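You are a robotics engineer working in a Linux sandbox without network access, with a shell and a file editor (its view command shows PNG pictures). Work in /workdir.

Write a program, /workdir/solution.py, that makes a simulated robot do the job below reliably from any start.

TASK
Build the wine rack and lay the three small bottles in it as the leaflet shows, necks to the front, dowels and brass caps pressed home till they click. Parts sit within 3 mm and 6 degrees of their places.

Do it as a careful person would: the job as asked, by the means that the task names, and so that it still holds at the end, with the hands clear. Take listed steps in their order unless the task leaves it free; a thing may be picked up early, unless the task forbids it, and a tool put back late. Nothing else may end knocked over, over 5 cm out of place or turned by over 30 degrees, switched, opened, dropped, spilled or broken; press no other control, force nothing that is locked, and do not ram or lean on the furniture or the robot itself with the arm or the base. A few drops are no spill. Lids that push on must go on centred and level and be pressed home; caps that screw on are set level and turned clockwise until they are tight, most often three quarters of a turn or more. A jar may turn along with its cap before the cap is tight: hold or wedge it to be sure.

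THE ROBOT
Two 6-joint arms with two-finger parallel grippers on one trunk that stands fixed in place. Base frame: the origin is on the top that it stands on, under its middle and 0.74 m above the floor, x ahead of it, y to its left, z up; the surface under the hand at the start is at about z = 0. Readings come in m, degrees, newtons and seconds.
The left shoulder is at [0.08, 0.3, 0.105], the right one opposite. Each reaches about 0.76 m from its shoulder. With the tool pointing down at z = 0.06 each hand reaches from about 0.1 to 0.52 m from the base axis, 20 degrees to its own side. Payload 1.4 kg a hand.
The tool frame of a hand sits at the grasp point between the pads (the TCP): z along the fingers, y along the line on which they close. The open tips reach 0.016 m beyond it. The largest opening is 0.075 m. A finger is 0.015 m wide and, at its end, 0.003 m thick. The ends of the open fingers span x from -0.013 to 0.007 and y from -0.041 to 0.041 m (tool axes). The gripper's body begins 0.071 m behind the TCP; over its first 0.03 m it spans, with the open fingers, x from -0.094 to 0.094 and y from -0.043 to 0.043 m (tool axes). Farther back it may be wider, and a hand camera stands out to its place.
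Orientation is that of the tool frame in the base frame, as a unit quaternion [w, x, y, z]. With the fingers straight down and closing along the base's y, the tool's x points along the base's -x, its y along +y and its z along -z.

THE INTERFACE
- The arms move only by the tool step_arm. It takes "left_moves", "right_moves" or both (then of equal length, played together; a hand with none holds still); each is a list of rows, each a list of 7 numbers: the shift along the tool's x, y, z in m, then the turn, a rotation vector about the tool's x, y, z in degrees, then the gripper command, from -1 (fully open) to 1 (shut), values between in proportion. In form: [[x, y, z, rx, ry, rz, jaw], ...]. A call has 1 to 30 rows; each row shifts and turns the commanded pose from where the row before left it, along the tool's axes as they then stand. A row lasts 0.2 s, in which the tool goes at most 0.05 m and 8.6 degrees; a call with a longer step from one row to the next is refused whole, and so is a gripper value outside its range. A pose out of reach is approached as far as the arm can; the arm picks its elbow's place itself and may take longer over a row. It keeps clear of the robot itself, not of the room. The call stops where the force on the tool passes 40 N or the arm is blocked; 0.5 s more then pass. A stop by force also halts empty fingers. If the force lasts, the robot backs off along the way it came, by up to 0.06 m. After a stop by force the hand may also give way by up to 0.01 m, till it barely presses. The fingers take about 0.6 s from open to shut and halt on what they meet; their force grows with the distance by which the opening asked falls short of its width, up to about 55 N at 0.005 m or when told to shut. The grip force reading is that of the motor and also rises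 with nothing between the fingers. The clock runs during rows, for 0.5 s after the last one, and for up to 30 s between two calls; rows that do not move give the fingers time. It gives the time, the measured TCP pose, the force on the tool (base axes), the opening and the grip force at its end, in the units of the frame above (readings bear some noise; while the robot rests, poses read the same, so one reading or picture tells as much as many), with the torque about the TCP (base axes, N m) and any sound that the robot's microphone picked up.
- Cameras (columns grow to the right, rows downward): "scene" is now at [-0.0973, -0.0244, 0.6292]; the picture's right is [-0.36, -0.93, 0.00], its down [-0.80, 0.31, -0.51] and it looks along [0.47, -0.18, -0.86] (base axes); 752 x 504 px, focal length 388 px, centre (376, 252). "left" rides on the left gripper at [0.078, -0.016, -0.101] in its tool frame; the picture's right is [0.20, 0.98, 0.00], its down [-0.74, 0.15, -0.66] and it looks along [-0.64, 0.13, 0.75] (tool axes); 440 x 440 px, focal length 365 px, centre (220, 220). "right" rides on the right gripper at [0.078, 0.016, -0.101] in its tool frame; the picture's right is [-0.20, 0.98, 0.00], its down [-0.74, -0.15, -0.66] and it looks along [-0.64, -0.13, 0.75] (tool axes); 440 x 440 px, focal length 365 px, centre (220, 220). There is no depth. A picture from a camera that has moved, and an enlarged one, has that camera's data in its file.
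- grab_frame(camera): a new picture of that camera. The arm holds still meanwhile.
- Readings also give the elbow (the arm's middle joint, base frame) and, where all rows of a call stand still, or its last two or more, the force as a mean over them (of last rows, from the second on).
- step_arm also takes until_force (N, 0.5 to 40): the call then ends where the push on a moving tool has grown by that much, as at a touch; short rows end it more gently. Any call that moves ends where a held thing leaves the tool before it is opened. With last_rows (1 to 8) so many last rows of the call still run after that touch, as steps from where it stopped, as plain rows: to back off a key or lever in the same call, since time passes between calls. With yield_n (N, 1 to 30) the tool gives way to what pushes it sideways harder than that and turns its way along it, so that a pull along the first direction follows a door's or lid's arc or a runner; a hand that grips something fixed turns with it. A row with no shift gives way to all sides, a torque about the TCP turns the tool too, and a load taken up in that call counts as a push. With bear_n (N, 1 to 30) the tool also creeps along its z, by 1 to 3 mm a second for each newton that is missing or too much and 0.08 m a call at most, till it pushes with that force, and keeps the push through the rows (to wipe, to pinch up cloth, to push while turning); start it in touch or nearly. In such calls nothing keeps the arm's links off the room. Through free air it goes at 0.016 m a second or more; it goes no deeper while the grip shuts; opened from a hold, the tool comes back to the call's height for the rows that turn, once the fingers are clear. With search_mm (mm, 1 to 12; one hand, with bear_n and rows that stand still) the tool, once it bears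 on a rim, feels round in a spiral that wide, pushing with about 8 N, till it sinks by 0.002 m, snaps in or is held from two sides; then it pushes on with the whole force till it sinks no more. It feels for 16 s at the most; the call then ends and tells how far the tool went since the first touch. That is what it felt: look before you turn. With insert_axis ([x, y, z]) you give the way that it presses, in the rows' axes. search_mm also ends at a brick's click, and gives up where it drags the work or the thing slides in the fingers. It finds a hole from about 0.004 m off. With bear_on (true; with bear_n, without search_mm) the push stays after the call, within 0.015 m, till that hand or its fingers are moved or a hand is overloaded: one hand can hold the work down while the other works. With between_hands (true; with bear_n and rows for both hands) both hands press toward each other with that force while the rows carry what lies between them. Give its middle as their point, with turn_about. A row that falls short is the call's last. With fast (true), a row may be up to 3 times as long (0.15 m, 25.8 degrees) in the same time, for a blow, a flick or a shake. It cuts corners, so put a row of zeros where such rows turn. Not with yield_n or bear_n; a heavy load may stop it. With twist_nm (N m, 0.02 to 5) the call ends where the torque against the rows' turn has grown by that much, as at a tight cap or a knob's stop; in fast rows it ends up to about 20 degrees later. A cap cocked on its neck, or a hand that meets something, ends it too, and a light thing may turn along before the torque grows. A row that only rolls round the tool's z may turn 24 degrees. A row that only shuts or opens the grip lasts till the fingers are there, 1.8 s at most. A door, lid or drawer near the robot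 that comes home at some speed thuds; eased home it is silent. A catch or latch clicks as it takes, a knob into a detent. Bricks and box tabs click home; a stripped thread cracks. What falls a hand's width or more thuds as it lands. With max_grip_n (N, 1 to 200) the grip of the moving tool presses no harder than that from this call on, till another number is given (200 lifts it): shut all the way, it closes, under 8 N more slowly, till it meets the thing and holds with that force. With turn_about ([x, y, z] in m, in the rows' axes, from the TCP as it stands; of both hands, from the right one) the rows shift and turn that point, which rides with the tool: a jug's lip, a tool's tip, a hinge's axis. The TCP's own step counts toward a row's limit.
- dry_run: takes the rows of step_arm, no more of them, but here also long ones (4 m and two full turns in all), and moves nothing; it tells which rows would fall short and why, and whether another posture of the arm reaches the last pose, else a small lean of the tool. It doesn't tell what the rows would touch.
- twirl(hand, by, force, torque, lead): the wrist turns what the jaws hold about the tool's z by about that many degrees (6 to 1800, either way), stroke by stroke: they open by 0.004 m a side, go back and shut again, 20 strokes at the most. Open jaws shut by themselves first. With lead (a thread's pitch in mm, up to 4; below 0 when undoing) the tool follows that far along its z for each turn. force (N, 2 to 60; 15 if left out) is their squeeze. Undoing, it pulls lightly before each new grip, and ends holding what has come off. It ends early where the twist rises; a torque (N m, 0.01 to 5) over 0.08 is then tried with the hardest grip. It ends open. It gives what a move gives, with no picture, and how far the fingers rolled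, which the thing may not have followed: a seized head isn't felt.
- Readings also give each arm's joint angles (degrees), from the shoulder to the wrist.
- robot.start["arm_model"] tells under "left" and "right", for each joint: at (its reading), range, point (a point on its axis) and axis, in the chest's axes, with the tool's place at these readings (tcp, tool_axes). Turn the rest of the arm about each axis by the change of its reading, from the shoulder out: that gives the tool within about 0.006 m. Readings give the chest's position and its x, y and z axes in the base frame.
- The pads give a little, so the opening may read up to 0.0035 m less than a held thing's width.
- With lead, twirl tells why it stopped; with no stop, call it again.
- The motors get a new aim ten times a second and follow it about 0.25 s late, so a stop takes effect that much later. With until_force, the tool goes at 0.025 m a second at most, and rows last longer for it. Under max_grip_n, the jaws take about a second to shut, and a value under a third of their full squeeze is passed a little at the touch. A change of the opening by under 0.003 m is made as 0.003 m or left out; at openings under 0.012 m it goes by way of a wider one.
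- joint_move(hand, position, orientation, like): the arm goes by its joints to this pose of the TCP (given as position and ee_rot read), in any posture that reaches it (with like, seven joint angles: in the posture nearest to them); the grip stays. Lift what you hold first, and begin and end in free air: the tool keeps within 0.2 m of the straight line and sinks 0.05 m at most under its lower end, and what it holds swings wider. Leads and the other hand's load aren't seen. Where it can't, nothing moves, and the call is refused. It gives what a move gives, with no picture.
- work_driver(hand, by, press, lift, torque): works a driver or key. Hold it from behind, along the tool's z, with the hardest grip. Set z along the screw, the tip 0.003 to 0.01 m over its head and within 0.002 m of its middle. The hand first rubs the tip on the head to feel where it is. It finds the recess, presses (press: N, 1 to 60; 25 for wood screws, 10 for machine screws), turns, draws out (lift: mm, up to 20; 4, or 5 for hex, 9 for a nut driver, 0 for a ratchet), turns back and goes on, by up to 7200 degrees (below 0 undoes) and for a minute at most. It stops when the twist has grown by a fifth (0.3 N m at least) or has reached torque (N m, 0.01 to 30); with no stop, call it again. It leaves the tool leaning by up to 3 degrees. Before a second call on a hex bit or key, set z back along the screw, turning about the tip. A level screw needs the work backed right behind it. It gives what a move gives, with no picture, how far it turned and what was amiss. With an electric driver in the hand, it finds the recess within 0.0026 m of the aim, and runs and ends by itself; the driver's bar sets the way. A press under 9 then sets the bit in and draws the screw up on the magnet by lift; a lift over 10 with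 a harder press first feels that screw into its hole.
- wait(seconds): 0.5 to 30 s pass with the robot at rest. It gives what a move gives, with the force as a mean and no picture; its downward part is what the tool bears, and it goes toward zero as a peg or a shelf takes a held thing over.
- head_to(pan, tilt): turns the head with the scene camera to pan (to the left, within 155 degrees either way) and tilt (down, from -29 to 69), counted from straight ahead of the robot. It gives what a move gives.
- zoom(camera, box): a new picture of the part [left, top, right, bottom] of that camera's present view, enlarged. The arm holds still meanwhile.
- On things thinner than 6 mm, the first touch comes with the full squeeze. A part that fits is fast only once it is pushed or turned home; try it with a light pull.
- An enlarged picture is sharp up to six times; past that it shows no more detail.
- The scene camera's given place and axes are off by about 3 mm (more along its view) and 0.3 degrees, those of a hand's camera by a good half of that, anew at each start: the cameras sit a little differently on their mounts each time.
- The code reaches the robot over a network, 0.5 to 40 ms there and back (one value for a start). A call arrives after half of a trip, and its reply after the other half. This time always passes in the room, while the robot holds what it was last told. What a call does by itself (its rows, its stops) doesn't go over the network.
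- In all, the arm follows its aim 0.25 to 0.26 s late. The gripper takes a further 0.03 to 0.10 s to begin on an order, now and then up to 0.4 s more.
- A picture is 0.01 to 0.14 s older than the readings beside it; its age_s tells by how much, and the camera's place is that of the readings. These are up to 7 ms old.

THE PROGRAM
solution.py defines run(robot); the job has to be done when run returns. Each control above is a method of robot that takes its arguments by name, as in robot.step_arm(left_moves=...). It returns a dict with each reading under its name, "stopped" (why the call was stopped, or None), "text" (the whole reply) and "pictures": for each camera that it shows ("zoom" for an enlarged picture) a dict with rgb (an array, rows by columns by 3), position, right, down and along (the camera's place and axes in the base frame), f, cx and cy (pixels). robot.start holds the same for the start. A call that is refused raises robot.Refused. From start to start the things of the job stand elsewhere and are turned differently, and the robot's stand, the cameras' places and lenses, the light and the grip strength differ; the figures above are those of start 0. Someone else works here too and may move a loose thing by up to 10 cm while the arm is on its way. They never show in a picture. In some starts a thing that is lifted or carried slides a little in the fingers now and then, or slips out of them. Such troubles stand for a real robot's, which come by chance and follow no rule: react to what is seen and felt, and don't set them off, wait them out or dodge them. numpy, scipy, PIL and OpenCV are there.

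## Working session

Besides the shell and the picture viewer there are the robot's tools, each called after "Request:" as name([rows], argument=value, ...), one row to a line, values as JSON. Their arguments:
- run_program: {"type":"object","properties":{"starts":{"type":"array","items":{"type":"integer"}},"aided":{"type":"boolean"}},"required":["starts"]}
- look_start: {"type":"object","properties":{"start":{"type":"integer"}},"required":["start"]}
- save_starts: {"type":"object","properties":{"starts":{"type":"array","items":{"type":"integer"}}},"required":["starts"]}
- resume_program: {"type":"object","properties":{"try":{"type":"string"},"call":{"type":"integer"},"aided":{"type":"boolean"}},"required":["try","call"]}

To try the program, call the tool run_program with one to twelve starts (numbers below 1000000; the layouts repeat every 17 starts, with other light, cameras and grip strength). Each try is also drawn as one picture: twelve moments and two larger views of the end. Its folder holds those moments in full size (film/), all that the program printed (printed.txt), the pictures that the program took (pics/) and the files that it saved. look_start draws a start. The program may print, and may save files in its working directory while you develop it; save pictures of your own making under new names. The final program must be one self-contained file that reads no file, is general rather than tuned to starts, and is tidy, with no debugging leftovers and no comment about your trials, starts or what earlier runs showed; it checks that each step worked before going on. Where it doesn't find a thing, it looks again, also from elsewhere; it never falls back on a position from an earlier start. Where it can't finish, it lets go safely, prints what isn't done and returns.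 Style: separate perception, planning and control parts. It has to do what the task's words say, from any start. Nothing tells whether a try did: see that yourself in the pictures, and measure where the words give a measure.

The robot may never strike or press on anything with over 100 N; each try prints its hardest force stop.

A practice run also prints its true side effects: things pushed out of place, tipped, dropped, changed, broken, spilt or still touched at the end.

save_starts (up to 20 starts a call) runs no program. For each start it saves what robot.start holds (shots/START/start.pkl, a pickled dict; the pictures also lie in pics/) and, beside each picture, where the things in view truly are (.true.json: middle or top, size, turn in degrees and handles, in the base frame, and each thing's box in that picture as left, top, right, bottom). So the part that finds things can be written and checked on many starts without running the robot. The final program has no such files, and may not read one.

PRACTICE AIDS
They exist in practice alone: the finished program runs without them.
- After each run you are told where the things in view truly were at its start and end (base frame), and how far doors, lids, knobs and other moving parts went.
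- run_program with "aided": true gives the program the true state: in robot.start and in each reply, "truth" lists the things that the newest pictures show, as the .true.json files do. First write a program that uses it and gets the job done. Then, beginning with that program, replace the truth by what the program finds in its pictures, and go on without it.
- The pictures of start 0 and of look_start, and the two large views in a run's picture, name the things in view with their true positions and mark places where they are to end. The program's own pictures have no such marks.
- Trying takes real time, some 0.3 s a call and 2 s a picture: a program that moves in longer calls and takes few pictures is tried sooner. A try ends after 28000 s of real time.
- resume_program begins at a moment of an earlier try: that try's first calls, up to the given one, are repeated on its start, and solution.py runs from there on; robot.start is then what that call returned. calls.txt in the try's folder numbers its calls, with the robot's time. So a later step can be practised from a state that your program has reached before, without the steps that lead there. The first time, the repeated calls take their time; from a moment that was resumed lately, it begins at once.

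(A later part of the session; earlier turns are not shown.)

```bash
cd /workdir; cat src/80_skills.py src/90_job.py
```

```text
# ======================================================================================
# Control: picking, carrying, fitting and dragging, each checked by look or feel
# ======================================================================================

class Skills:
    """What the hands can do with the parts."""

    def __init__(self, robot, bench):
        self.bench = bench
        self.arms = {hand: Arm(robot, hand, bench.linkages[hand]) for hand in SIDE}
        self.eyes = Eyes(robot, bench, self.arms)

    def travel(self, arm, angles, gap=None):
        """Takes an arm through free air to these angles, with the other one parked."""
        for other in self.arms.values():
            if other is not arm and np.abs(other.angles - PARKED[other.hand]).max() > 5 * DEG:
                self.go(other, PARKED[other.hand])
        self.go(arm, angles, gap)

    def go(self, arm, angles, gap=None):
        load = np.zeros((0, 3)) if arm.load is None else apply(arm.load.offset, arm.load.shape.skin)
        legs = Planner(self.bench).way(arm.hand, arm.angles, angles, max(arm.gap, gap or 0), load)
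        if legs is None:
            raise Missed("no free way")
        arm.anchor()
        arm.sweep(legs, jaw=None if gap is None else jaw_for(gap))
        self.feel(arm)

    def feel(self, arm):
        """Checks that the fingers still hold their load."""
        if arm.load and abs(arm.gap - arm.width) > 3 * MM:
            part, arm.load, arm.weight = arm.load, None, 0.0
            self.bench.lose(part)
            raise Missed(f"the {part.kind} slipped out")

    def see(self, camera, parts=(), points=None, slide=None):
        """Takes in a picture, in which a load may have slid; it has to show these parts near where they were thought to be."""
        view = self.eyes.shot(camera, points)
        if camera in self.arms and self.arms[camera].load:
            self.feel(self.arms[camera])
            self.bench.refit(view, camera, self.arms[camera].load)
        support = self.bench.look(view, camera, slide)
        for part in parts:
            if support.get(part, 1) < SEEN and self.bench.refit(view, camera, part) < SEEN:
                self.bench.refute(part)
                raise Missed(f"the {part.kind} is not where it was")

    def inspect(self, part):
        """Looks at a part with both hands' cameras, to tell at what height it lies."""
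        part.doubt(spread(3, 4), shift(*part.middle))
        for hand, arm in self.arms.items():
            if (angles := Planner(self.bench).outlook(hand, part.middle)) is not None:
                self.travel(arm, angles)
                self.see(hand, [part])
        self.see("scene", points=apply(part.pose, part.shape.skin))

    def nudge(self, part, start, shifts, T):
        """Pushes a lying part to about T with the shut fingers."""
        arm = self.arms[start.hand]
        self.travel(arm, arm.reach(above(start.tool, Planner.HOVER)), 0)
        self.see(arm.hand, [part])
        arm.arrive(start.tool, 1.2 * MM)
        for way in np.cumsum(shifts, 0):
            arm.glide(shift(*way) @ start.tool, 0.015, free=False)
        arm.glide(shift(*way - 0.5 * shifts[0]) @ above(start.tool, 3 * MM), 0.03)
        self.rise(arm)
        self.bench.set_down(part, T, shifts=5, yaw=4)
        self.see(arm.hand, [part])

    def grip(self, part, hold):
        """Closes a hand on a part."""
        part.reframe(hold.pose)
        arm, grasp = self.arms[hold.hand], hold.grasp.tool
        self.travel(arm, arm.reach(above(hold.tool, Planner.HOVER)), hold.opening)
        self.see(arm.hand, [part])
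        if hold.slack < 6 * MM:
            tips = np.array([(0, 0, 15 * MM)])
            clear = max(apply(part.pose, part.shape.skin)[:, 2].max() + 6 * MM - apply(part.pose @ grasp, tips)[0, 2], 10 * MM)
            arm.glide(above(part.pose @ grasp, min(clear, Planner.HOVER)))
            self.see(arm.hand, [part])
            arm.aim(part.pose @ grasp, tips, 1 * MM, False, 3)
        goal = part.pose @ grasp
        arm.arrive(goal, 1.5 * MM)
        if norm(arm.tool[:3, 3] - goal[:3, 3]) > 4 * MM:
            raise Missed(f"the fingers did not get down to the {part.kind}")
        arm.close(200)
        if not -4.5 * MM < arm.gap - hold.grasp.width < 2.5 * MM:
            arm.open(hold.opening)
            self.bench.refute(part)
            raise Missed(f"the fingers missed the {part.kind}")
        off = untwist(inv(arm.tool) @ goal) * (1, 0, 1, 0, 1, 0)
        part.attach(arm.linkage, arm.tool @ twist(off) @ inv(grasp), spread([0.6, 0.3, 0.5], [0.7, 1.5, 1]), arm.tool)
        arm.load, arm.width = part, arm.gap
        return arm

    def pick(self, part, hold):
        arm = self.grip(part, hold)
        self.bench.vacate(part)
        part.state, arm.weight = "held", BOTTLE_WEIGHT * (part.kind in BOTTLES)
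        self.rise(arm)
        self.see(arm.hand)
        return arm

    def bring(self, arm, goals, height, shown=()):
        """Carries the load to that height above the best of the goal poses, where a look has to show some parts; gives the hold."""
        part = arm.load
        for _ in range(3):
            before, planner = part.offset, Planner(self.bench, part)
            grasp = Grasp(inv(before), arm.width / MM + 1.5, 0)
            hold = planner.hold(arm.hand, grasp, [T for goal in goals for T in variants(part.kind, goal)])
            if hold is None:
                raise Missed(f"the {part.kind} cannot be set down as it is held")
            self.travel(arm, arm.reach(above(hold.tool, max(height, Planner.HOVER))))
            self.see(arm.hand, shown)
            if norm(apply(before, part.shape.skin) - apply(part.offset, part.shape.skin)).max() < 6 * MM:
                break
        return hold

    def release(self, arm, opening):
        """Opens the fingers on the load; gives its pose."""
        arm.weight = 0.0
        arm.relax()
        part, T = arm.load, arm.load.pose
        arm.open(opening)
        part.attach(None, T, spread(2, 2))
        part.state, arm.load = "loose" if part.state == "held" else part.state, None
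        return T

    def rise(self, arm):
        for height in (Planner.HOVER, 0.6 * Planner.HOVER, 0.3 * Planner.HOVER):
            if joint_room(arm.linkage.solve(above(arm.tool, height))) > 0:
                return arm.glide(above(arm.tool, height), 0.08)

    def lower(self, arm, T, give):
        """Lowers the load till it rests at T."""
        for _ in range(3):
            arm.glide(above(T, -give) @ inv(arm.load.offset), 0.02, free=False)
            if arm.load.pose[2, 3] < T[2, 3] + 0.7 * MM:
                break

    def put_down(self, arm, goals):
        """Sets the load down at one of these poses."""
        part, hold = arm.load, self.bring(arm, goals, 0)
        arm.glide(above(hold.pose, 5 * MM) @ inv(part.offset))
        self.lower(arm, hold.pose, 0.8 * MM)
        self.release(arm, hold.opening)
        self.bench.set_down(part, hold.pose, shifts=2)
        self.rise(arm)
        self.see(arm.hand, [part])

    def entry(self, place, spin):
        """The pose in which a part just meets the plinth's hole or its pegs' tops."""
        home = self.bench.plinth.pose @ place.local @ spin
        if not place.pegs:
            return above(home, 12 * MM)
        tops = np.array([apply(peg.part.pose, peg.part.shape.length * EZ) for peg in place.pegs])
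        swing = wrap(bearing(tops[1] - tops[0]) - bearing(home[:3, 0]), np.pi) if len(tops) > 1 else 0
        return pose(rot(EZ, swing) @ home[:3, :3], tops.mean(0))

    def fit(self, arm, place):
        """Puts the load in its place in the rack."""
        part, plinth = arm.load, self.bench.plinth
        home = plinth.pose @ place.local
        rise = 14 * MM if part.kind in BOTTLES else self.entry(place, np.eye(4))[2, 3] - home[2, 3]
        hold = self.bring(arm, [home], rise + 15 * MM, [plinth, part])
        spin = inv(home) @ hold.pose
        if part.kind in BOTTLES:
            self.lay(arm, place, spin)
        else:
            self.thread(arm, place, spin)
        self.bench.fill(place, part)
        with self.letting_go(arm, place, hold):
            self.seat(arm, place, spin)

    def mend(self, place, hold):
        """Sets a part right that sits poorly in its place."""
        arm = self.grip(place.part, hold)
        with self.letting_go(arm, place, hold):
            self.true_up(arm, place)
            self.seat(arm, place, self.spin(place))

    @contextmanager
    def letting_go(self, arm, place, hold):
        """Leaves the load in the rack, come what may, and looks how it sits."""
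        part = arm.load
        try:
            yield
        finally:
            if arm.load:
                self.bench.leave(place, self.release(arm, hold.opening))
                self.rise(arm)
        self.see(arm.hand, [part, self.bench.plinth])

    def spin(self, place):
        """The turn that takes a place's frame to the one in which its part is held."""
        home = self.bench.plinth.pose @ place.local
        if place.kind in RAILS:
            return turn(EZ, np.pi * (home[:3, 0] @ place.part.pose[:3, 0] < 0))
        return turn(EZ, bearing((inv(home) @ place.part.pose)[:3, 0]))

    def true_up(self, arm, place):
        """Moves a part that is in its place within its play, till it is square."""
        for _ in range(2):
            self.see(arm.hand, [place.part])
            home = self.bench.plinth.pose @ place.local @ self.spin(place)
            home[2, 3] = place.part.pose[2, 3] + 2 * MM * (place.kind in BOTTLES)
            arm.arrive(home @ inv(place.part.offset), 0.6 * MM, False)

    def lay(self, arm, place, spin):
        """Lines a bottle up just above its notches."""
        part, plinth = arm.load, self.bench.plinth
        ends = apply(part.offset, [(0, 0, 35 * MM), (0, 0, 155 * MM)])
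        arm.glide(above(plinth.pose @ place.local @ spin, 12 * MM) @ inv(part.offset), 0.04)
        self.see(arm.hand, [part])
        self.see("scene", points=apply(part.pose, part.shape.skin))
        arm.glide(above(plinth.pose @ place.local @ spin, 5 * MM) @ inv(part.offset), 0.04)
        arm.aim(plinth.pose @ place.local @ spin @ inv(part.offset), ends, 1 * MM, False, 3)

    def thread(self, arm, place, spin):
        """Gets the load's holes over their pegs, or a dowel into its hole."""
        def tool(height):
            return shift(*aside) @ above(self.entry(place, spin), height) @ inv(part.offset)

        def depth():
            return self.entry(place, spin)[2, 3] - apply(part.pose, place.mouths)[:, 2].max()

        part = arm.load
        for attempt in range(8):
            aside = 1.0 * MM * (attempt > 1) * rot(EZ, 2.4 * attempt) @ EX
            arm.glide(tool(6 * MM), 0.05)
            if depth() > -3 * MM:
                arm.glide(tool(7 * MM), 0.05)
            if attempt % 2 == 0:
                spots = apply(self.entry(place, spin), np.r_[place.mouths - 10 * MM * EZ, place.mouths + 25 * MM * EZ])
                self.see(arm.hand, [part, *(peg.part for peg in place.pegs)], spots)
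                self.see("scene", points=spots)
            drop, _ = arm.aim(tool(-0.5 * MM), apply(part.offset, place.mouths), 0.6 * MM)
            arm.land(drop, 5.5 * MM)
            for force in (3, 7):
                if 1 * MM < depth() < 4.5 * MM:
                    arm.push(above(arm.tool, -3 * MM), part.offset[:3, 3], force)
            if depth() > 4.5 * MM:
                return
            if len(place.mouths) == 1 and depth() < 2 * MM:
                support, top = (place.pegs[0].part, place.pegs[0].part.shape.length) if place.pegs else (self.bench.plinth, 16 * MM)
                self.bench.touch(part, place.mouths[0], support, top - 0.5 * MM)
            arm.glide(above(arm.tool, 5 * MM))
        raise Missed(f"the {part.kind} does not go in")

    def seat(self, arm, place, spin):
        """Slides the load down, and presses it home if it is to click."""
        part, home = arm.load, self.bench.plinth.pose @ place.local @ spin
        if part.kind in BOTTLES:
            return self.lower(arm, home, 1.5 * MM)
        if place.kind in ("post", "cap") or place.pegs and not place.mends:
            entry = self.entry(place, spin)
            home = above(entry, home[2, 3] - entry[2, 3])
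        tool, foot, arm.clicked = home @ inv(part.offset), part.offset[:3, 3], part.clicked
        if not place.clicks:
            arm.glide(above(tool, -0.5 * MM), 0.04, free=False)
        for force in (5, 11, 17, 24, 31) if place.clicks else (2, 5, 9):
            if arm.clicked if place.clicks else part.pose[2, 3] - home[2, 3] < 1.2 * MM:
                break
            arm.push(tool, foot, force)
        part.clicked = arm.clicked

    def drag(self, place, hold, target):
        """Drags the plinth to a level pose by a rail that is on it, or only to its middle by a dowel, about which it swivels."""
        plinth, arm = self.bench.plinth, self.grip(place.part, hold)
        with self.letting_go(arm, place, hold):
            for _ in range(12):
                start, pivot = plinth.pose, place.part.pose[:3, 3] if place.clicks else plinth.pose[:3, 3]
                way, swing = (target - start)[:3, 3] * (1, 1, 0), wrap(bearing(target[:3, 0]) - bearing(start[:3, 0]))
                if norm(way) < 8 * MM and abs(swing) < 3 * DEG or norm(way) < 20 * MM and place.clicks:
                    break
                swing = np.clip(swing, -24 * DEG, 24 * DEG) * (norm(way) < 25 * MM)
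                way *= min(1, 0.05 / norm(way))
                effort = DRAG / np.hypot(norm(way), DRAG_RADIUS * swing)
                held, goal = inv(arm.tool) @ start, shift(*way) @ start @ turn(EZ, swing * (not place.clicks))
                wrench = np.r_[effort * way, 0, 0, effort * DRAG_RADIUS ** 2 * swing * (not place.clicks)]
                arm.haul(goal @ inv(held), apply(inv(arm.tool), pivot), wrench, 0.05)
                arm.relax()
                self.feel(arm)
                lever, now = pivot - start[:3, 3], arm.tool @ held
                now = about(now[:3, 3] + lever, np.cross(lever, way)[2] / (DRAG_RADIUS ** 2 + lever @ lever)) @ now
                plinth.attach(None, level(*now[:2, 3], 0, bearing(now[:3, 0])), spread([4, 4, 0.1], [0.03, 0.03, 3]))
                for part in self.bench.known():
                    if part.parent is plinth:
                        part.doubt(spread(0.3, 1))
                self.see("scene", [plinth], apply(plinth.pose, plinth.shape.skin), [plinth])
            self.true_up(arm, place)


# ======================================================================================
# The job
# ======================================================================================

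# Tool poses (x, y, z in m, heading and lean in degrees) from which the hands' cameras overlook the bench
OUTLOOKS = {"right": [(0.27, -0.12, 0.15, 50, 15), (0.24, -0.03, 0.16, 75, 30), (0.27, -0.26, 0.15, -30, 12)],
            "left": [(0.24, 0.2, 0.16, -30, 15), (0.32, 0.2, 0.16, -85, 15)]}


class Job:
    """Decides what to do next from the state of the bench, and mends what goes wrong."""
    MOST_STEPS, MOST_TROUBLES, MOST_DRAGS = 110, 7, 6

    def __init__(self, robot):
        self.bench = Bench()
        self.skills = Skills(robot, self.bench)
        self.arms, self.eyes = self.skills.arms, self.skills.eyes
        self.tried, self.inspected = {part: [] for part in self.bench.parts}, set()
        self.drags, self.calibrated = 0, False
        self.mishaps = (Missed, robot.Refused, np.linalg.LinAlgError)

    def park(self):
        for arm in sorted(self.arms.values(), key=lambda arm: -np.abs(arm.angles - PARKED[arm.hand]).max()):
            if np.abs(arm.angles - PARKED[arm.hand]).max() > 5 * DEG:
                self.skills.go(arm, PARKED[arm.hand])

    def survey(self):
        """Finds all parts with the scene camera, with the arms out of its way."""
        self.park()
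        self.arms["right"].sweep([ASIDE])
        view = self.eyes.mosaic()
        self.bench.review(view, "scene")
        self.inspected.clear()
        self.arms["right"].sweep([[ASIDE[0], PARKED["right"]]])

    def tour(self):
        """Looks the bench over with the hands' cameras, which also shows how far the arms are off their readings."""
        for hand, outlooks in OUTLOOKS.items():
            arm = self.arms[hand]
            for *point, heading, lean in outlooks:
                T = shift(*point) @ tool_turn(heading * DEG, lean * DEG)
                self.skills.travel(arm, arm.reach(Planner(self.bench).clear_of_all(hand, T)))
                view = self.eyes.shot(hand)
                for part, support in self.bench.look(view, hand).items():
                    if support < GONE:
                        self.bench.refute(part)
                if self.calibrated and self.bench.lost():
                    self.bench.search(view, hand, 1.3)
        self.calibrated = True

    def facing(self):
        """The plinth's pose for building: between the boards, with its front to the robot."""
        boards, now = [board.pose for board in self.bench.known(*BOARDS)], self.bench.plinth.pose
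        if len(boards) < 2:
            return level(*now[:2, 3], 0, -np.pi / 2)
        x, y = np.mean([T[:2, 3] for T in boards], 0)
        return level(x - 0.04, y, 0, np.mean([bearing(T[:, 0]) for T in boards]) - np.pi / 2)

    def carry(self, part, goals, place=None):
        """Makes the next move of a part's route to one of the goal poses; tells whether there is a route."""
        if part.toppled and part not in self.inspected:
            self.inspected.add(part)
            self.skills.inspect(part)
        _, start, end, last = Planner(self.bench, part).route(goals, place is not None, self.tried[part])
        if start is None:
            return False
        self.tried[part].append((start.hand, start.grasp))
        arm = self.skills.pick(part, start)
        if last and place:
            self.skills.fit(arm, place)
        else:
            self.skills.put_down(arm, [end.pose])
        return True

    def clear(self, part, keep_out=()):
        """Moves a loose part out of these circles and away from where the plinth is and is to be."""
        keep_out = [*keep_out, *((T[:3, 3], 0.175) for T in (self.bench.plinth.pose, self.facing()))]
        goals = Planner(self.bench, part).resting_places(part.middle, part.kind not in BOTTLES + RAILS, 8, keep_out)
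        return bool(goals) and self.carry(part, goals)

    def loose(self, *kinds):
        return [part for part in self.bench.known(*kinds) if part.state == "loose" and part.kind not in ["plinth", *FIXTURES]]

    def adopt(self):
        """Takes on a loose part that is found in a free place."""
        for place in self.bench.free_places():
            for part in self.loose(place.kind):
                aside, up = place.error(inv(self.bench.plinth.pose) @ part.pose)
                if aside < 5 * MM and up < 9 * MM:
                    part.attach(self.bench.plinth, part.pose, spread(1, 1))
                    self.bench.fill(place, part)
                    return True
        return False

    def flaw(self, place):
        """What is amiss with the part in a place, if anything."""
        aside, up = place.error(inv(self.bench.plinth.pose) @ place.part.pose)
        if place.clicks and not place.part.clicked:
            return "did not click"
        if place.clicks and place.part.state == "built in":
            return None
        if up > 2.4 * MM:
            return "is not fully down"
        return "is not square" if aside > (2.2 if place.local[2, 3] < 20 * MM or place.kind in BOTTLES else 4) * MM else None

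    def fitted(self, *kinds):
        return [place for place in chain(*self.bench.steps) if place.part and place.part.state == "fitted" and (not kinds or place.kind in kinds)]

    def mend(self):
        for place in self.fitted():
            if place.mends < 2 and self.flaw(place):
                place.mends += 1
                if hold := Planner(self.bench, place.part).purchase():
                    self.skills.mend(place, hold)
                    return True
        return False

    def make_room(self):
        """Clears the plinth's surroundings and drags it to where the arms work well and its front faces the robot."""
        plinth, places, target = self.bench.plinth, self.bench.free_places(), self.facing()
        now, kinds = plinth.pose, [place.kind for place in places]
        far, askew = norm(now[:2, 3] - target[:2, 3]) > 35 * MM, abs(bearing((inv(target) @ now)[:, 0])) > 10 * DEG
        cramped = far and any(place.kind == "dowel" and cramped_spot((now @ place.local)[:3, 3]) for place in places)
        due = (far or askew) and self.drags < self.MOST_DRAGS and not any(place.part for place in self.bench.steps[2])
        course = drag_course(now, target if due else now)
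        for part in self.loose():
            skin = apply(part.pose, part.shape.skin)
            near = min(plinth.shape.distance(apply(inv(T), skin)).min() for T in course) < 8 * MM
            if near and (part.kind not in kinds or cramped) and self.clear(part):
                return True
        if cramped:
            course = drag_course(now, shift(*(target - now)[:3, 3]) @ now)[:3]
        for place in self.fitted(*(["dowel"] if cramped else RAILS)) if due else ():
            self.drags += 1
            if hold := Planner(self.bench, place.part).handle(course):
                self.skills.drag(place, hold, target)
                return True
        return False

    def build(self):
        """Takes a part to a free place, or else moves something that keeps it from being taken."""
        plinth, places = self.bench.plinth, self.bench.free_places()
        if places[0].kind in ("dowel", "post", "cap"):
            places.sort(key=lambda place: -norm((plinth.pose @ place.local)[:2, 3] - (0.06, -0.3)))
        for place in places:
            home = plinth.pose @ place.local
            for part in sorted(self.loose(place.kind), key=lambda part: (not part.upright, norm(part.middle - home[:3, 3]))):
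                if self.carry(part, [home], place):
                    return True
        return any(self.work_free(part) for part in self.loose(*(place.kind for place in places)))

    def work_free(self, part):
        """Makes room for the fingers at a part, by moving a neighbour or by nudging the part itself."""
        def gap(other):
            return other.shape.distance(apply(inv(other.pose) @ part.pose, part.shape.skin)).min()

        def clear(other):
            return self.clear(other, [(part.middle, part.shape.reach + 0.11)])

        neighbours = sorted((other for other in self.loose() if other is not part and gap(other) < 70 * MM), key=gap)
        if any(Planner(self.bench, part, [other]).holds(part.pose) and clear(other) for other in neighbours):
            return True
        if part.toppled and (push := Planner(self.bench, part).nudge()):
            self.skills.nudge(part, *push)
            return True
        return any(map(clear, neighbours))

    def advance(self):
        """Does the next piece of work; tells whether there was any."""
        bench = self.bench
        if bench.stale:
            self.survey()
        if not self.calibrated:
            self.tour()
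            return True
        needed = ["plinth"] + [place.kind for place in bench.free_places()]
        if bench.lost("plinth") or bench.lost(*needed) and not self.loose(*needed):
            self.tour()
            if bench.lost("plinth") or not self.loose(*needed):
                raise Missed(f"the {bench.lost(*needed)[0].kind} is nowhere to be seen")
        if self.adopt() or self.mend() or bench.free_places() and (self.make_room() or self.build()):
            return True
        if bench.free_places():
            raise Missed(f"there is no way to fit the {bench.free_places()[0].kind}")
        return False

    def free_hands(self):
        """Lifts the hands off what they were at, and sets down what they hold."""
        for arm in self.arms.values():
            if np.abs(arm.angles - PARKED[arm.hand]).max() > 5 * DEG:
                arm.relax()
                with suppress(Missed):
                    self.skills.feel(arm)
                with suppress(Missed):
                    self.skills.rise(arm)
            if part := arm.load:
                planner = Planner(self.bench, part)
                self.skills.put_down(arm, [T for upright in (True, False) for T in planner.resting_places(part.middle, upright, 8)])

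    def work(self):
        """Goes on till a last survey shows nothing more to do, or too many troubles come in a row."""
        troubles, checked = 0, False
        for _ in range(self.MOST_STEPS):
            try:
                if troubles:
                    self.free_hands()
                busy, troubles = self.advance(), 0
                if checked and not busy:
                    return
                checked = not busy
                self.bench.stale |= checked
            except self.mishaps as trouble:
                print(f"Trouble: {trouble}.")
                troubles, self.bench.stale = troubles + 1, True
                if troubles == self.MOST_TROUBLES:
                    break
        for step in (self.free_hands, self.park):
            with suppress(*self.mishaps):
                step()

    def report(self):
        for place in chain(*self.bench.steps):
            if flaw := self.flaw(place) if place.part else "is not in its place":
                print(f"Not done: a {place.kind} {flaw}.")


def run(robot):
    job = Job(robot)
    job.work()
    job.report()
```

```bash
cd /workdir; cat src/70_arm.py src/75_eyes.py; cat dev/st.py dev/mk.sh
```

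```text
# ======================================================================================
# Control: one arm, with its joints' friction and play made up for
# ======================================================================================

class Missed(Exception):
    """A step did not go as it should have."""


def eased(count):
    """Shares of a way for count rows, gentle at both ends."""
    speed = np.minimum(np.minimum(np.arange(count) + 0.6, np.arange(count)[::-1] + 0.4), 2.6)
    return np.cumsum(speed) / speed.sum()


def jaw_for(gap):
    return float(np.clip(1 - 2 * gap / FULL_GAP, -1, 1))


class Arm:
    """Moves one arm through link angles; the command leads each joint by what its friction and play take."""
    STIFFNESS = np.array([80, 80, 80, 10, 10, 10])
    PLAY = np.array([0.2, 0.04, 0.04, 0.06, 0.1, 0.1]) * DEG
    SLACK = np.array([0.08, 0.08, 0.08, 0.12, 0.12, 0.15]) * DEG

    def __init__(self, robot, hand, linkage):
        self.robot, self.hand, self.linkage = robot, hand, linkage
        self.jaw, self.squeeze, self.clicked = -1.0, 200, False
        self.load, self.width, self.weight = None, 0.0, 0.0
        self.bias, self.way, self.stiction = np.zeros(6), np.zeros(6), np.array([0.47, 0.55, 0.55, 0.5, 0.62, 0.7]) * DEG
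        self.read(robot.start)
        self.command, self.anchored = self.motors.copy(), False

    @property
    def angles(self):
        return self.linkage.angles

    @property
    def tool(self):
        return self.linkage.pose

    def read(self, reply, before=None):
        w, *xyz = reply[self.hand + "_ee_rot"]
        self.gap, self.motors = reply[self.hand + "_finger_gap"], np.delete(reply[self.hand + "_joint angles"], 2) * DEG
        self.clicked |= any(line.startswith("heard") and ("snap" in line or "click" in line) for line in reply["text"].splitlines())
        self.sense(pose(Rotation.from_quat([*xyz, w]).as_matrix(), reply[self.hand + "_position"]), before)

    def sense(self, reading, before=None):
        """Takes the joints from a reading of the tool's pose; within their play the links stay where they were before."""
        angles = inverse(self.hand, reading)
        self.reading, self.motors = reading, self.motors if angles is None else angles
        before = next(a for a in (before, self.angles, self.motors) if a is not None)
        self.linkage.update(np.clip(before, self.motors - self.PLAY, self.motors + self.PLAY), self.gap)

    def effects(self, points, angles):
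        """How points that ride with the tool (three rows each) and then its turn follow the joints."""
        T, joints, axes = forward(self.hand, angles)
        return np.concatenate([np.cross(axes, p - joints).T for p in apply(T, points)] + [axes.T])

    def give(self, point, wrench, angles):
        """By how much the commands must lead the joints for a force through a point of the tool and a torque (room axes)."""
        return self.effects([point], angles).T @ wrench / self.STIFFNESS

    def lags(self, angles):
        """How far the commands lead the motors to carry the load, and how much farther to move them."""
        droop = self.give(np.zeros(3), self.weight * np.eye(6)[2], angles)
        return self.bias + droop, self.stiction + 0.12 * np.abs(weight_torques(self.hand, angles) / self.STIFFNESS - droop)

    def anchor(self):
        """Sets the robot's own commanded pose, which the rows build on, to the one kept here."""
        T = forward(self.hand, self.command)[0]
        *xyz, w = Rotation.from_matrix(T[:3, :3]).as_quat()
        try:
            self.read(self.robot.joint_move(hand=self.hand, position=T[:3, 3].tolist(), orientation=[w, *xyz],
                                            like=np.insert(self.command / DEG, 2, 0).tolist()))
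            self.anchored = True
        except self.robot.Refused:
            self.anchored = False

    def send(self, commands, jaws=None, before=None, **options):
        """Plays joint commands as rows."""
        if not self.anchored:
            self.anchor()
        rows, last = [], self.command
        for command, jaw in zip(commands, np.broadcast_to(self.jaw if jaws is None else jaws, len(commands))):
            command = np.clip(command, JOINT_LOW - DEG, JOINT_HIGH + DEG)
            for count in range(1, 200):
                poses = [forward(self.hand, last + (command - last) * k / count)[0] for k in range(count + 1)]
                steps = np.array([untwist(inv(A) @ B) for A, B in zip(poses, poses[1:])])
                if norm(steps[:, :3]).max() < 0.049 and norm(steps[:, 3:]).max() < 8.5 * DEG:
                    break
            rows += [([*step[:3], *step[3:] / DEG, float(jaw)], last + (command - last) * (k + 1) / count)
                     for k, step in enumerate(steps)]
            last = command
        for first in range(0, len(rows), 30):
            batch = rows[first:first + 30]
            reply = self.robot.step_arm(**{self.hand + "_moves": [row for row, _ in batch]}, max_grip_n=self.squeeze, **options)
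            self.command, self.jaw = batch[-1][1], batch[-1][0][6]
            self.read(reply, before)
            if reply["stopped"] or "out of reach" in reply["text"]:
                self.command, self.anchored = self.motors + self.lags(self.angles)[0], False
                self.way = np.zeros(6)
                raise Missed(reply["stopped"] or "the arm fell short")

    def lead(self, path):
        """The commands that take the links along a path of angles; a joint that goes a little farther keeps its lead."""
        commands, command, links = [], self.command.copy(), self.angles.copy()
        span, (droop, friction) = np.abs(np.array(path) - links).max(0), self.lags(links)
        taut = (span < 4 * DEG) & (self.way * (command - self.motors - droop) > friction - 0.5 * DEG)
        for target in path:
            error, (droop, friction) = target - links, self.lags(target)
            onward = error * self.way > 0
            moving = (np.abs(error) > self.SLACK) | onward
            self.way = np.where(moving, np.sign(error), self.way)
            fresh = target + droop + self.way * (friction + self.PLAY - 0.08 * DEG * (span < 0.8 * DEG))
            command = np.where(onward & taut, command + error, np.where(moving, fresh, command))
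            links = np.where(moving, target, links)
            commands.append(command)
        return commands

    def follow(self, path, rest=1, jaw=None, free=True):
        """Follows a path of link angles; in free air the joints that moved show their lag."""
        start, motors, commands = self.angles, self.motors, self.lead(path)
        self.send(commands + commands[-1:] * rest, jaw, path[-5] if len(path) > 5 else start)
        if free:
            droop, friction = self.lags(self.angles)
            if np.abs(self.command - self.motors - droop - self.way * friction).max() > 1.2 * DEG:
                self.send(commands[-1:], jaw, self.angles)
            surplus = self.command - self.motors - droop - self.way * friction
            moved = (np.abs(self.motors - motors) > 0.5 * DEG) & (np.abs(path[-1] - path[len(path) // 2 - 1]) > 0.3 * DEG)
            self.bias += 0.2 * moved * np.clip(surplus, -0.6 * DEG, 0.6 * DEG)
            self.stiction += 0.08 * moved * self.way * np.clip(surplus, -0.4 * DEG, 0.4 * DEG)

    def sweep(self, legs, pace=1.0, **options):
        """Goes along legs, each a list of link angles, straight in the joints and slowing between the legs."""
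        path = [self.angles]
        for leg in legs:
            corners = np.array([path[-1], *leg])
            fine = np.concatenate([np.linspace(a, b, 4, endpoint=False) for a, b in zip(corners, corners[1:])] + [corners[-1:]])
            way = [forward(self.hand, angles)[0] for angles in fine]
            steps = np.array([untwist(inv(A) @ B) for A, B in zip(way, way[1:])])
            rows = np.r_[0, np.cumsum(np.maximum(norm(steps[:, :3]) / 0.04, norm(steps[:, 3:]) / (7 * DEG)) / pace + 1e-6)]
            shares = eased(int(rows[-1] + min(rows[-1] + 1, 3)))
            path += list(np.transpose([np.interp(shares * rows[-1], rows, joint) for joint in fine.T]))
        self.follow(path[1:], **options)

    def reach(self, T):
        angles = self.linkage.solve(T)
        if joint_room(angles) < -1.5 * DEG:
            raise Missed("a pose is out of reach")
        return angles

    def straight(self, T, speed):
        """The link angles, row by row, of a straight way to the tool pose T."""
        start = self.tool
        step = untwist(inv(start) @ T)
        rows = max(norm(step[:3]), 0.15 * norm(step[3:]), 0.35 * np.abs(self.reach(T) - self.angles)[:3].max()) / (0.2 * speed)
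        return [self.reach(blend(start, T, k)) for k in eased(int(rows + min(rows + 1, 2)))]

    def glide(self, T, speed=0.06, **options):
        self.follow(self.straight(T, speed), **options)

    def arrive(self, T, within, free=True):
        """Glides to T, and makes up for what is then missing, with less and less claim."""
        for attempt in range(6):
            error = untwist(inv(self.tool) @ T)
            if max(norm(error[:3]), 0.05 * norm(error[3:])) < within + 0.3 * MM * attempt:
                break
            self.glide(T, free=free and not attempt)

    def aim(self, T, points, within, landing=True, tries=5):
        """Trims the joints, the wrist's above all, till the points are right above their places at T.

        For a landing they are to be where the shoulder alone would lower them to these; gives its turn for that.
        """
        for attempt in range(tries + 1):
            error, G = self.reach(T) - self.angles, self.effects(points, self.angles)
            heights = np.zeros(len(G), bool)
            heights[2:-3:3] = True
            down = G[:, 1] / G[heights, 1].mean() if landing else heights
            across = G - np.outer(down, G[heights].mean(0))
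            across *= np.r_[np.tile([1, 1, 0.5], len(points)), [0.02] * 3][:, None]
            left = (across @ error).reshape(-1, 3)
            off = norm(left[:-1]).max()
            if off < within and norm(left[-1]) < 0.02 * 2 * DEG or attempt == tries:
                return (G[heights] @ error).mean() / G[heights, 1].mean(), off
            effort = np.array([0.2, 10, 0.35, 0.02, 0.02, 0.005]) * np.where(error * self.way < 0, 1.5, 1)
            change = np.linalg.lstsq(np.r_[across, np.diag(effort)], np.r_[left.ravel(), np.zeros(6)], rcond=None)[0]
            change[np.abs(change) < self.SLACK] = 0
            if change.any():
                self.follow([self.angles + change])

    def land(self, drop, depth):
        """Lowers the tool by this turn of the shoulder, then goes straight on by that depth."""
        touch = self.angles + drop * np.eye(6)[1]
        deep = self.reach(shift(z=-depth) @ self.linkage.at(touch))
        extra = np.eye(6)[1] * 0.3 * DEG
        self.follow([*np.linspace(self.angles, touch + extra, 4)[1:], *np.linspace(touch + extra, deep + extra, 4)], free=False)

    def push(self, T, point, force, rows=4):
        """Heads for T and presses down through a point of the tool, as the joints' springs need it."""
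        give, (droop, friction) = self.give(point, -force * np.eye(6)[2], self.angles), self.lags(self.angles)
        goal = self.reach(T) + droop + give + friction * np.eye(6)[1]
        self.way = np.zeros(6)
        self.send([*np.linspace(self.command, goal, rows + 1)[1:], goal])

    def haul(self, T, point, wrench, speed):
        """Goes straight to T against a drag that takes this force through a point of the tool and this torque."""
        path = self.straight(T, speed)
        commands = [command + self.give(point, wrench, angles) for command, angles in zip(self.lead(path), path)]
        self.way = np.zeros(6)
        self.send([*np.linspace(self.command, commands[0], 4)[1:], *commands[1:], commands[-1]])

    def relax(self):
        """Stops pushing on anything."""
        still, self.way = self.motors + self.lags(self.angles)[0], np.zeros(6)
        self.send([(self.command + still) / 2, still])

    def open(self, gap):
        self.send([self.command] * 3, jaw_for(gap))

    def close(self, force):
        self.squeeze = force
        self.send([self.command] * 3, 1.0)


# ======================================================================================
# Perception: taking the pictures
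# ======================================================================================

class Eyes:
    """Takes pictures with the three cameras and feeds them to the bench."""
    HEAD = {"pan": -12, "tilt": 55}

    def __init__(self, robot, bench, arms):
        self.robot, self.bench, self.arms, self.lenses = robot, bench, arms, {}
        for hand, arm in arms.items():
            view = View.of(robot.start["pictures"][hand])
            bench.cameras[hand].local, self.lenses[hand] = inv(arm.reading) @ view.T, view
            bench.accept(bench.match(view, hand, arm.linkage.fingers, arm.linkage.fingers))
        robot.head_to(**self.HEAD)

    def picture(self, camera, box=None):
        if box is None:
            view = self.lenses[camera] = View.of(self.robot.grab_frame(camera=camera)["pictures"][camera])
        else:
            view = View.of(self.robot.zoom(camera=camera, box=[int(edge) for edge in box])["pictures"]["zoom"])
        if camera in self.arms:
            self.arms[camera].sense(view.T @ inv(self.bench.cameras[camera].local))
        else:
            self.bench.cameras[camera].local = view.T
        return view

    def box(self, camera, points, margin):
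        """The part of a camera's view that takes in these points with a margin round them, or None for all of it."""
        lens, P = self.lenses[camera], apply(inv(self.bench.cameras[camera].pose), points)
        uv = lens.pixels(P)
        share = max(((np.ptp(uv, axis=0) + 2 * margin * lens.f / P[:, 2].mean()) / lens.size).max(), 1 / 6)
        size = np.round(lens.size * share)
        low = np.clip(np.round((uv.min(0) + uv.max(0) - size) / 2), 0, lens.size - size)
        return (*low, *(low + size)) if share < 0.8 else None

    def shot(self, camera, points=None):
        """A picture, a close one if points are given."""
        return self.picture(camera, None if points is None else self.box(camera, np.reshape(points, (-1, 3)), 25 * MM))

    def mosaic(self):
        """One sharp picture of the whole work area from the scene camera."""
        view = self.picture("scene")
        uv = view.pixels(apply(inv(view.T), list(product(*WORK_AREA.T, (0, 0.09)))))
        whole, size = view.crop(uv, 4).scaled(1000), np.array([94, 63]) * min(round(view.f / 131), 8)
        low, high = np.clip([uv.min(0) + 8, uv.max(0) - 8], 0, view.size).astype(int)
        starts = [np.linspace(a, max(b - step, a), -((a - b) // step)).astype(int) for a, b, step in zip(low, high, size)]
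        for corner in product(*starts):
            whole.paste(self.picture("scene", (*corner, *(corner + size))))
        return whole


"""st.load('019_start112', 135) -> module, job"""
import glob, numpy as np
from replay import module
def load(run, n=None, m=None):
    m = m or module()
    f = f'/workdir/runs/{run}/state{n:03d}.pkl' if n else sorted(glob.glob(f'/workdir/runs/{run}/state*.pkl'))[-1]
    job = m.Unp(open(f, 'rb')).load()['job']; m.Dev.job = job
    job.tried = {p: [] for p in job.bench.parts}
    for p in job.bench.parts: p.shape = m.SHAPES[p.kind]
    return m, job
#!/bin/bash
# mk.sh 'dict(stop=4)' builds the dev solution; mk.sh final builds the clean one
cd /workdir
if [ "$1" = final ]; then cat src/[1-9]*.py > solution.py; else (cat src/[1-9]*.py dev/hooks.py; echo "CFG = ${1:-dict()}") > solution.py; fi
python -m py_compile solution.py && echo built
```

```bash
cd /workdir; cat dev/hooks.py; cat dev/tr.sh; dev/mk.sh 'dict(troubles=6,stop=3)'
```

```text
# ---------------- development hooks ----------------
import pickle, time, os, sys, traceback, functools, glob
np.set_printoptions(precision=1, suppress=True, linewidth=200)
NAMES = {'limestone plinth': 'plinth', 'two bottle back rail': 'low back rail', 'two bottle neck rail': 'low neck rail', 'one bottle back rail': 'top back rail', 'one bottle neck rail': 'top neck rail', 'brass post cap': 'cap', 'rack post': 'post', 'beech dowel': 'dowel', 'small rose bottle': 'rose', 'small merlot bottle': 'merlot', 'small chardonnay bottle': 'chardonnay'}
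class Dev:
    n = 0; t = 0; troubles = 0; robot = None; depth = 0; pics = 0; truth = []; log = None; job = None; heard = []
def say(*a):
    if Dev.log is None: Dev.log = open('dev.txt', 'a')
    print('%d %.0fs' % (Dev.n, Dev.t), ' ' * Dev.depth, *a, file=Dev.log); Dev.log.flush()
class Proxy:
    def __getattr__(self, name):
        if name.startswith('__'): raise AttributeError(name)
        if name in ('start', 'Refused'): return getattr(Dev.robot, name)
        def call(**kw):
            r = getattr(Dev.robot, name)(**kw)
            Dev.n += 1; Dev.t = r.get('t', Dev.t); Dev.last = r if 't' in r else Dev.last
            if r.get('truth'): Dev.truth = r['truth']
            for l in r['text'].splitlines():
                if l.startswith('heard'): say('!!', l)
            if r.get('stopped'): say('!! stopped', r['stopped'])
            s = dict(r); s['pictures'] = {c: {k: v for k, v in p.items() if k != 'rgb'} for c, p in r.get('pictures', {}).items()}
            with open('log.pkl', 'ab') as f: pickle.dump((Dev.n, name, kw, s), f)
            return r
        return call
def pname(p): return p.kind.replace(' rail', '').replace(' ', '_') + (str([q for q in Dev.job.bench.parts if q.kind == p.kind].index(p)) if p.kind in ('dowel', 'post', 'cap') else '')
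def short(a):
    if isinstance(a, Part): return pname(a) + str(np.round(a.middle * 1e3).astype(int))
    if isinstance(a, Hold): return 'hold(%s lean %d x %d z %d slack %.0f cost %.1f head %d)' % (a.hand, np.degrees(np.arctan2(a.grasp.tool[0, 2], -a.grasp.tool[2, 2])), a.grasp.tool[0, 3] * 1e3, a.grasp.tool[2, 3] * 1e3, a.slack * 1e3, a.cost, np.degrees(bearing(-a.tool[:, 0])))
    if isinstance(a, Arm): return a.hand
    if isinstance(a, Place): return 'place(%s %d %d)' % (a.kind, a.local[0, 3] * 1e3, a.local[1, 3] * 1e3)
    return ''
def trace(cls, name, after=None, quiet=False):
    f = getattr(cls, name)
    @functools.wraps(f)
    def g(self, *a, **k):
        if not quiet: say(name, *map(short, a))
        Dev.depth += 1
        try: r = f(self, *a, **k)
        except Missed as e:
            if not getattr(e, 'said', 0): say('** ', e); e.said = 1; Dev.troubles += 1
            raise
        finally: Dev.depth -= 1
        if after: say(' ' + name + ':', after(self, r, *a, **k))
        return r
    setattr(cls, name, g)
def rel(p):
    pl = Dev.job.bench.plinth; T = inv(pl.pose) @ p.pose
    return '%s at %s ax %s' % (pname(p), T[:3, 3] * 1e3, np.degrees(T[:2, 2]) if p.kind not in BOTTLES else np.degrees(T[[0, 2], 2])) + (' yaw %.1f' % np.degrees(wrap(bearing(T[:, 0]), np.pi)) if p.kind in RAILS else '')
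def terr(p):
    c = [q for q in Dev.truth if NAMES.get(q['name']) == p.kind and norm(p.middle - q['centre']) < .02]
    return 'err %s' % ((p.middle - min(c, key=lambda q: norm(p.middle - q['centre']))['centre']) * 1e3) if c else ''
def state(arm):
    return 'F %s gap %.1f ' % (np.array(Dev.last[arm.hand + '_force']), arm.gap * 1e3) + (rel(arm.load) + ' ' + terr(arm.load) if arm.load else 'tool %s' % (arm.tool[:3, 3] * 1e3))
def inhand(arm):
    T = inv(arm.load.offset); return 'inhand %s lean %.1f roll %.1f' % (T[:3, 3] * 1e3, np.degrees(np.arctan2(T[0, 2], -T[2, 2])), np.degrees(T[1, 2]))
_look = Bench.look
def look(self, view, camera, slide=None):
    before = {p: p.middle for p in self.known()}; t = time.process_time()
    if Dev.keep: pickle.dump((self, camera, slide, View(view.rgb, view.f, view.c, view.T)), open('look%03d.pkl' % Dev.n, 'wb'))
    s = _look(self, view, camera, slide); t = time.process_time() - t
    out = []
    for p, v in s.items():
        if p.kind == 'finger':
            if v < .5: out.append('fin %.2f' % v)
        elif p.state == 'held' or v < .6 or norm(p.middle - before[p]) > .001 or len(s) < 6:
            out.append('%s %.2f' % (pname(p), v) + (' d%s' % ((p.middle - before[p]) * 1e3) if norm(p.middle - before[p]) > .0005 else ''))
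    say('look', camera, 'f%d n%d cpu%.1f' % (view.f, len(s), t), '|'.join(out))
    im = view.rgb.copy(); back = inv(self.cameras[camera].pose)
    parts = self.known() + (self.linkages[camera].fingers if camera in SIDE else [])
    cov = [(a, back @ b, c) for a, b, c in self.covers(camera, parts)]; Ms = [(p.shape, back @ p.pose, 0.) for p in parts]
    for i, (sh, M, _) in enumerate(Ms):
        P = apply(M, sh.skin)
        if not (view.inside(view.pixels(P)) & (P[:, 2] > .02)).any(): continue
        X, D, W = visible_edges(view, sh, M, Ms[:i] + Ms[i + 1:] + cov, 4)
        for u in np.round(project_edges(view, M, X, D)[0]).astype(int): im[u[1], u[0]] = (0, 255, 255)
    cv2.imwrite('v%03d.jpg' % Dev.n, im[..., ::-1], [cv2.IMWRITE_JPEG_QUALITY, 93, cv2.IMWRITE_JPEG_SAMPLING_FACTOR, cv2.IMWRITE_JPEG_SAMPLING_FACTOR_444])
    return s
Bench.look = look
def errors(job):
    out = []
    for q in Dev.truth:
        c = job.bench.known(NAMES.get(q['name'], '?'))
        if c:
            p = min(c, key=lambda p: norm(p.middle - q['centre'])); e = (p.middle - q['centre']) * 1e3
            if norm(e) > 4: out.append('%s %s' % (pname(p), e))
    return ' '.join(out)
for n in ('grip', 'put_down', 'thread', 'drag', 'lay', 'mend', 'nudge'): trace(Skills, n)
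trace(Skills, 'true_up', lambda s, r, arm, *a: state(arm), True)
trace(Bench, 'refute'); trace(Skills, 'inspect', lambda s, r, p: short(p) + ' ' + terr(p))
trace(Job, 'clear')
trace(Skills, 'fit', lambda s, r, arm, place: rel(place.part) + ' ' + terr(place.part) + ' plinth ' + terr(s.bench.plinth) if place.part else 'NOT PLACED')
trace(Skills, 'seat', lambda s, r, arm, *a: state(arm), True)
_refit = Bench.refit
def refit(self, view, camera, part):
    before = part.pose; r = _refit(self, view, camera, part); d = untwist(inv(before) @ part.pose)
    if norm(d) > 1e-9 or part.state != 'held': say('~~ refit', pname(part), part.state, '%.2f' % r, (part.pose - before)[:3, 3] * 1e3, np.degrees(d[3:]))
    return r
Bench.refit = refit
_see = Skills.see
def see(self, camera, *a, **k):
    try: _see(self, camera, *a, **k)
    finally:
        if camera in SIDE and self.arms[camera].load: say('  ' + inhand(self.arms[camera]), terr(self.arms[camera].load))
Skills.see = see
trace(Skills, 'see', None, True); trace(Skills, 'go', None, True); trace(Skills, 'pick', None, True)
trace(Arm, 'close', lambda s, r, *a: state(s), True)
trace(Arm, 'land', lambda s, r, *a: state(s), True)
trace(Arm, 'push', lambda s, r, *a: '%.0f ' % a[2] + state(s), True)
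trace(Arm, 'haul', lambda s, r, T, *a: 'miss %s %.1fdeg ' % ((T[:3, 3] - s.tool[:3, 3]) * 1e3, np.degrees(untwist(T @ inv(s.tool))[5])) + state(s), True)
trace(Arm, 'aim', lambda s, r, *a, **k: 'off %.1f ' % (r[1] * 1e3) + state(s), True)
trace(Job, 'survey', lambda s, r: 'lost %s ' % [p.kind for p in s.bench.lost()] + errors(s))
trace(Job, 'tour', lambda s, r: ' '.join('%s off %s cam %s' % (h, np.degrees(s.bench.belief.mean[s.bench.linkages[h].offsets]), s.bench.belief.mean[s.bench.cameras[h].block][:3] * 1e3) for h in SIDE))
trace(Job, 'free_hands')
_advance = Job.advance
class Stop(Exception): pass
def advance(self):
    tried, self.tried, mishaps, self.mishaps = self.tried, {}, self.mishaps, None
    for v in self.eyes.lenses.values(): v.cache = {}; v.__dict__.pop('tone', None)
    with open('state%03d.pkl' % Dev.n, 'wb') as f: pickle.dump({'job': self, 'n': Dev.n}, f)
    self.tried, self.mishaps = tried, mishaps
    done = sum(bool(p.part) for s in self.bench.steps for p in s)
    say('== advance', done, 'cpu %.0f' % time.process_time(), errors(self))
    if done >= CFG.get('stop', 99) or Dev.troubles >= CFG.get('troubles', 99): raise Stop()
    for p in self.fitted():
        if self.flaw(p) and p.mends < 2: say('?? flaw', self.flaw(p), rel(p.part), terr(p.part))
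    return _advance(self)
Job.advance = advance
trace(Job, 'advance', None, True)
class Unp(pickle.Unpickler):
    def find_class(self, m, n): return globals()[n] if n in globals() and isinstance(globals()[n], type) and not m.startswith(('numpy', 'scipy')) else super().find_class(m, n)
_run = run
def run(robot):
    Dev.robot, Dev.last, Dev.keep = robot, robot.start, CFG.get('keep')
    pickle.dump(dict(robot.start), open('start.pkl', 'wb'))
    if __name__ not in sys.modules or not hasattr(sys.modules[__name__], 'Job'):
        import types; m = types.ModuleType(__name__); m.__dict__.update(globals()); sys.modules[__name__] = m
    try:
        if robot.start.get('t', 1) > 0 and 'resume' in CFG:
            d = Unp(open(CFG['resume'], 'rb')).load(); job = Dev.job = d['job']; Dev.n = d['n']
            job.tried = {p: [] for p in job.bench.parts}; job.mishaps = (Missed, robot.Refused)
            for p in job.bench.parts: p.shape = SHAPES[p.kind]
            if 'exec' in CFG: exec(CFG['exec'], globals(), {'job': job})
            job.work(); job.report()
        else:
            init = Job.__init__
            def hooked(self, r): Dev.job = self; init(self, r)
            Job.__init__ = hooked
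            _run(Proxy())
    except Stop: pass
    except Exception: say(traceback.format_exc()); print(traceback.format_exc()[-600:])
    job = Dev.job
    print('done', sum(bool(p.part) for s in job.bench.steps for p in s), 'troubles', Dev.troubles, 't', Dev.t, 'cpu %.0f' % time.process_time(), 'MB', __import__('resource').getrusage(0).ru_maxrss // 1024)
#!/bin/bash
# tr.sh RUN [lines before] : what led to each trouble
grep -n -B${2:-8} -A1 -E '\*\*|Traceback' /workdir/runs/$1/dev.txt | cut -d- -f2- | sed -E 's/ +/ /g; s/cpu[0-9.]+ //' | cut -c1-${3:-170}
built
```

Request:
run_program(starts=[129], aided=true)

```text
start 129: the program ran to its end; ended at 194 s after 139 calls; force stops 0; side effects: none; picture: runs/021_start129/film.png
truly, at the start (base frame, m): limestone plinth middle [0.253, -0.139, 0.008], turned 97.0 degrees; rack post middle [0.263, 0.218, 0.051], turned -90.0 degrees; rack post middle [0.165, 0.103, 0.042], turned 75.0 degrees; rack post middle [0.263, 0.094, 0.051], turned -90.0 degrees; rack post middle [0.406, -0.05, 0.042], turned 145.0 degrees; two bottle back rail middle [0.313, 0.125, 0.019], turned -90.0 degrees; two bottle neck rail middle [0.361, 0.125, 0.025], turned -90.0 degrees; one bottle back rail middle [0.409, 0.125, 0.019], turned -90.0 degrees; one bottle neck rail middle [0.457, 0.125, 0.025], turned -90.0 degrees; small merlot bottle middle [0.362, -0.422, 0.043], turned -88.0 degrees; small chardonnay bottle middle [0.36, -0.342, 0.043], turned -88.0 degrees; beech dowel middle [0.212, 0.218, 0.035], turned -90.0 degrees; brass post cap middle [0.207, -0.333, 0.02], turned -88.0 degrees; beech dowel middle [0.212, 0.156, 0.035], turned -90.0 degrees; beech dowel middle [0.212, 0.094, 0.035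], turned -90.0 degrees; beech dowel middle [0.192, 0.021, 0.015], turned -178.0 degrees
truly, at the end (base frame, m): limestone plinth middle [0.287, -0.145, 0.008], turned 84.0 degrees; rack post middle [0.263, 0.218, 0.051], turned -90.0 degrees; rack post middle [0.165, 0.103, 0.042], turned 75.0 degrees; rack post middle [0.263, 0.094, 0.051], turned -90.0 degrees; rack post middle [0.406, -0.05, 0.042], turned 145.0 degrees; two bottle back rail middle [0.313, 0.125, 0.019], turned -90.0 degrees; two bottle neck rail middle [0.361, 0.125, 0.025], turned -90.0 degrees; one bottle back rail middle [0.409, 0.125, 0.019], turned -90.0 degrees; one bottle neck rail middle [0.457, 0.125, 0.025], turned -90.0 degrees; small merlot bottle middle [0.362, -0.422, 0.043], turned -88.0 degrees; small rose bottle middle [0.364, -0.502, 0.043], turned -88.0 degrees; small chardonnay bottle middle [0.36, -0.342, 0.043], turned -88.0 degrees; beech dowel middle [0.338, -0.246, 0.028], turned -134.0 degrees; brass post cap middle [0.207, -0.333, 0.02], turned -88.0 degrees; beech dowel middle [0.237, -0.045, 0.028], turned -120.0 degrees; brass post cap middle [0.196, -0.391, 0.02], turned 40.0 degrees
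done 3 troubles 0 t 194.4 cpu 34 MB 196
```

```bash
cd /workdir; free -m; cat /sys/fs/cgroup/memory.max 2>/dev/null; grep -c . runs/021_start129/dev.txt; grep -E "inspect|refit" runs/021_start129/dev.txt | cut -c1-170 | head; dev/mk.sh 'dict(troubles=6)'
```

```text
               total        used        free      shared  buff/cache   available
Mem:            3984         373        3565          13         277        3611
Swap:              0           0           0
95
65 108s      ~~ refit dowel0 fitted 0.83 [-1.1 -2.5 -0.5] [-0.4  3.3 -0. ]
72 115s      ~~ refit dowel0 fitted 0.81 [0. 0. 0.] [0. 0. 0.]
built
```

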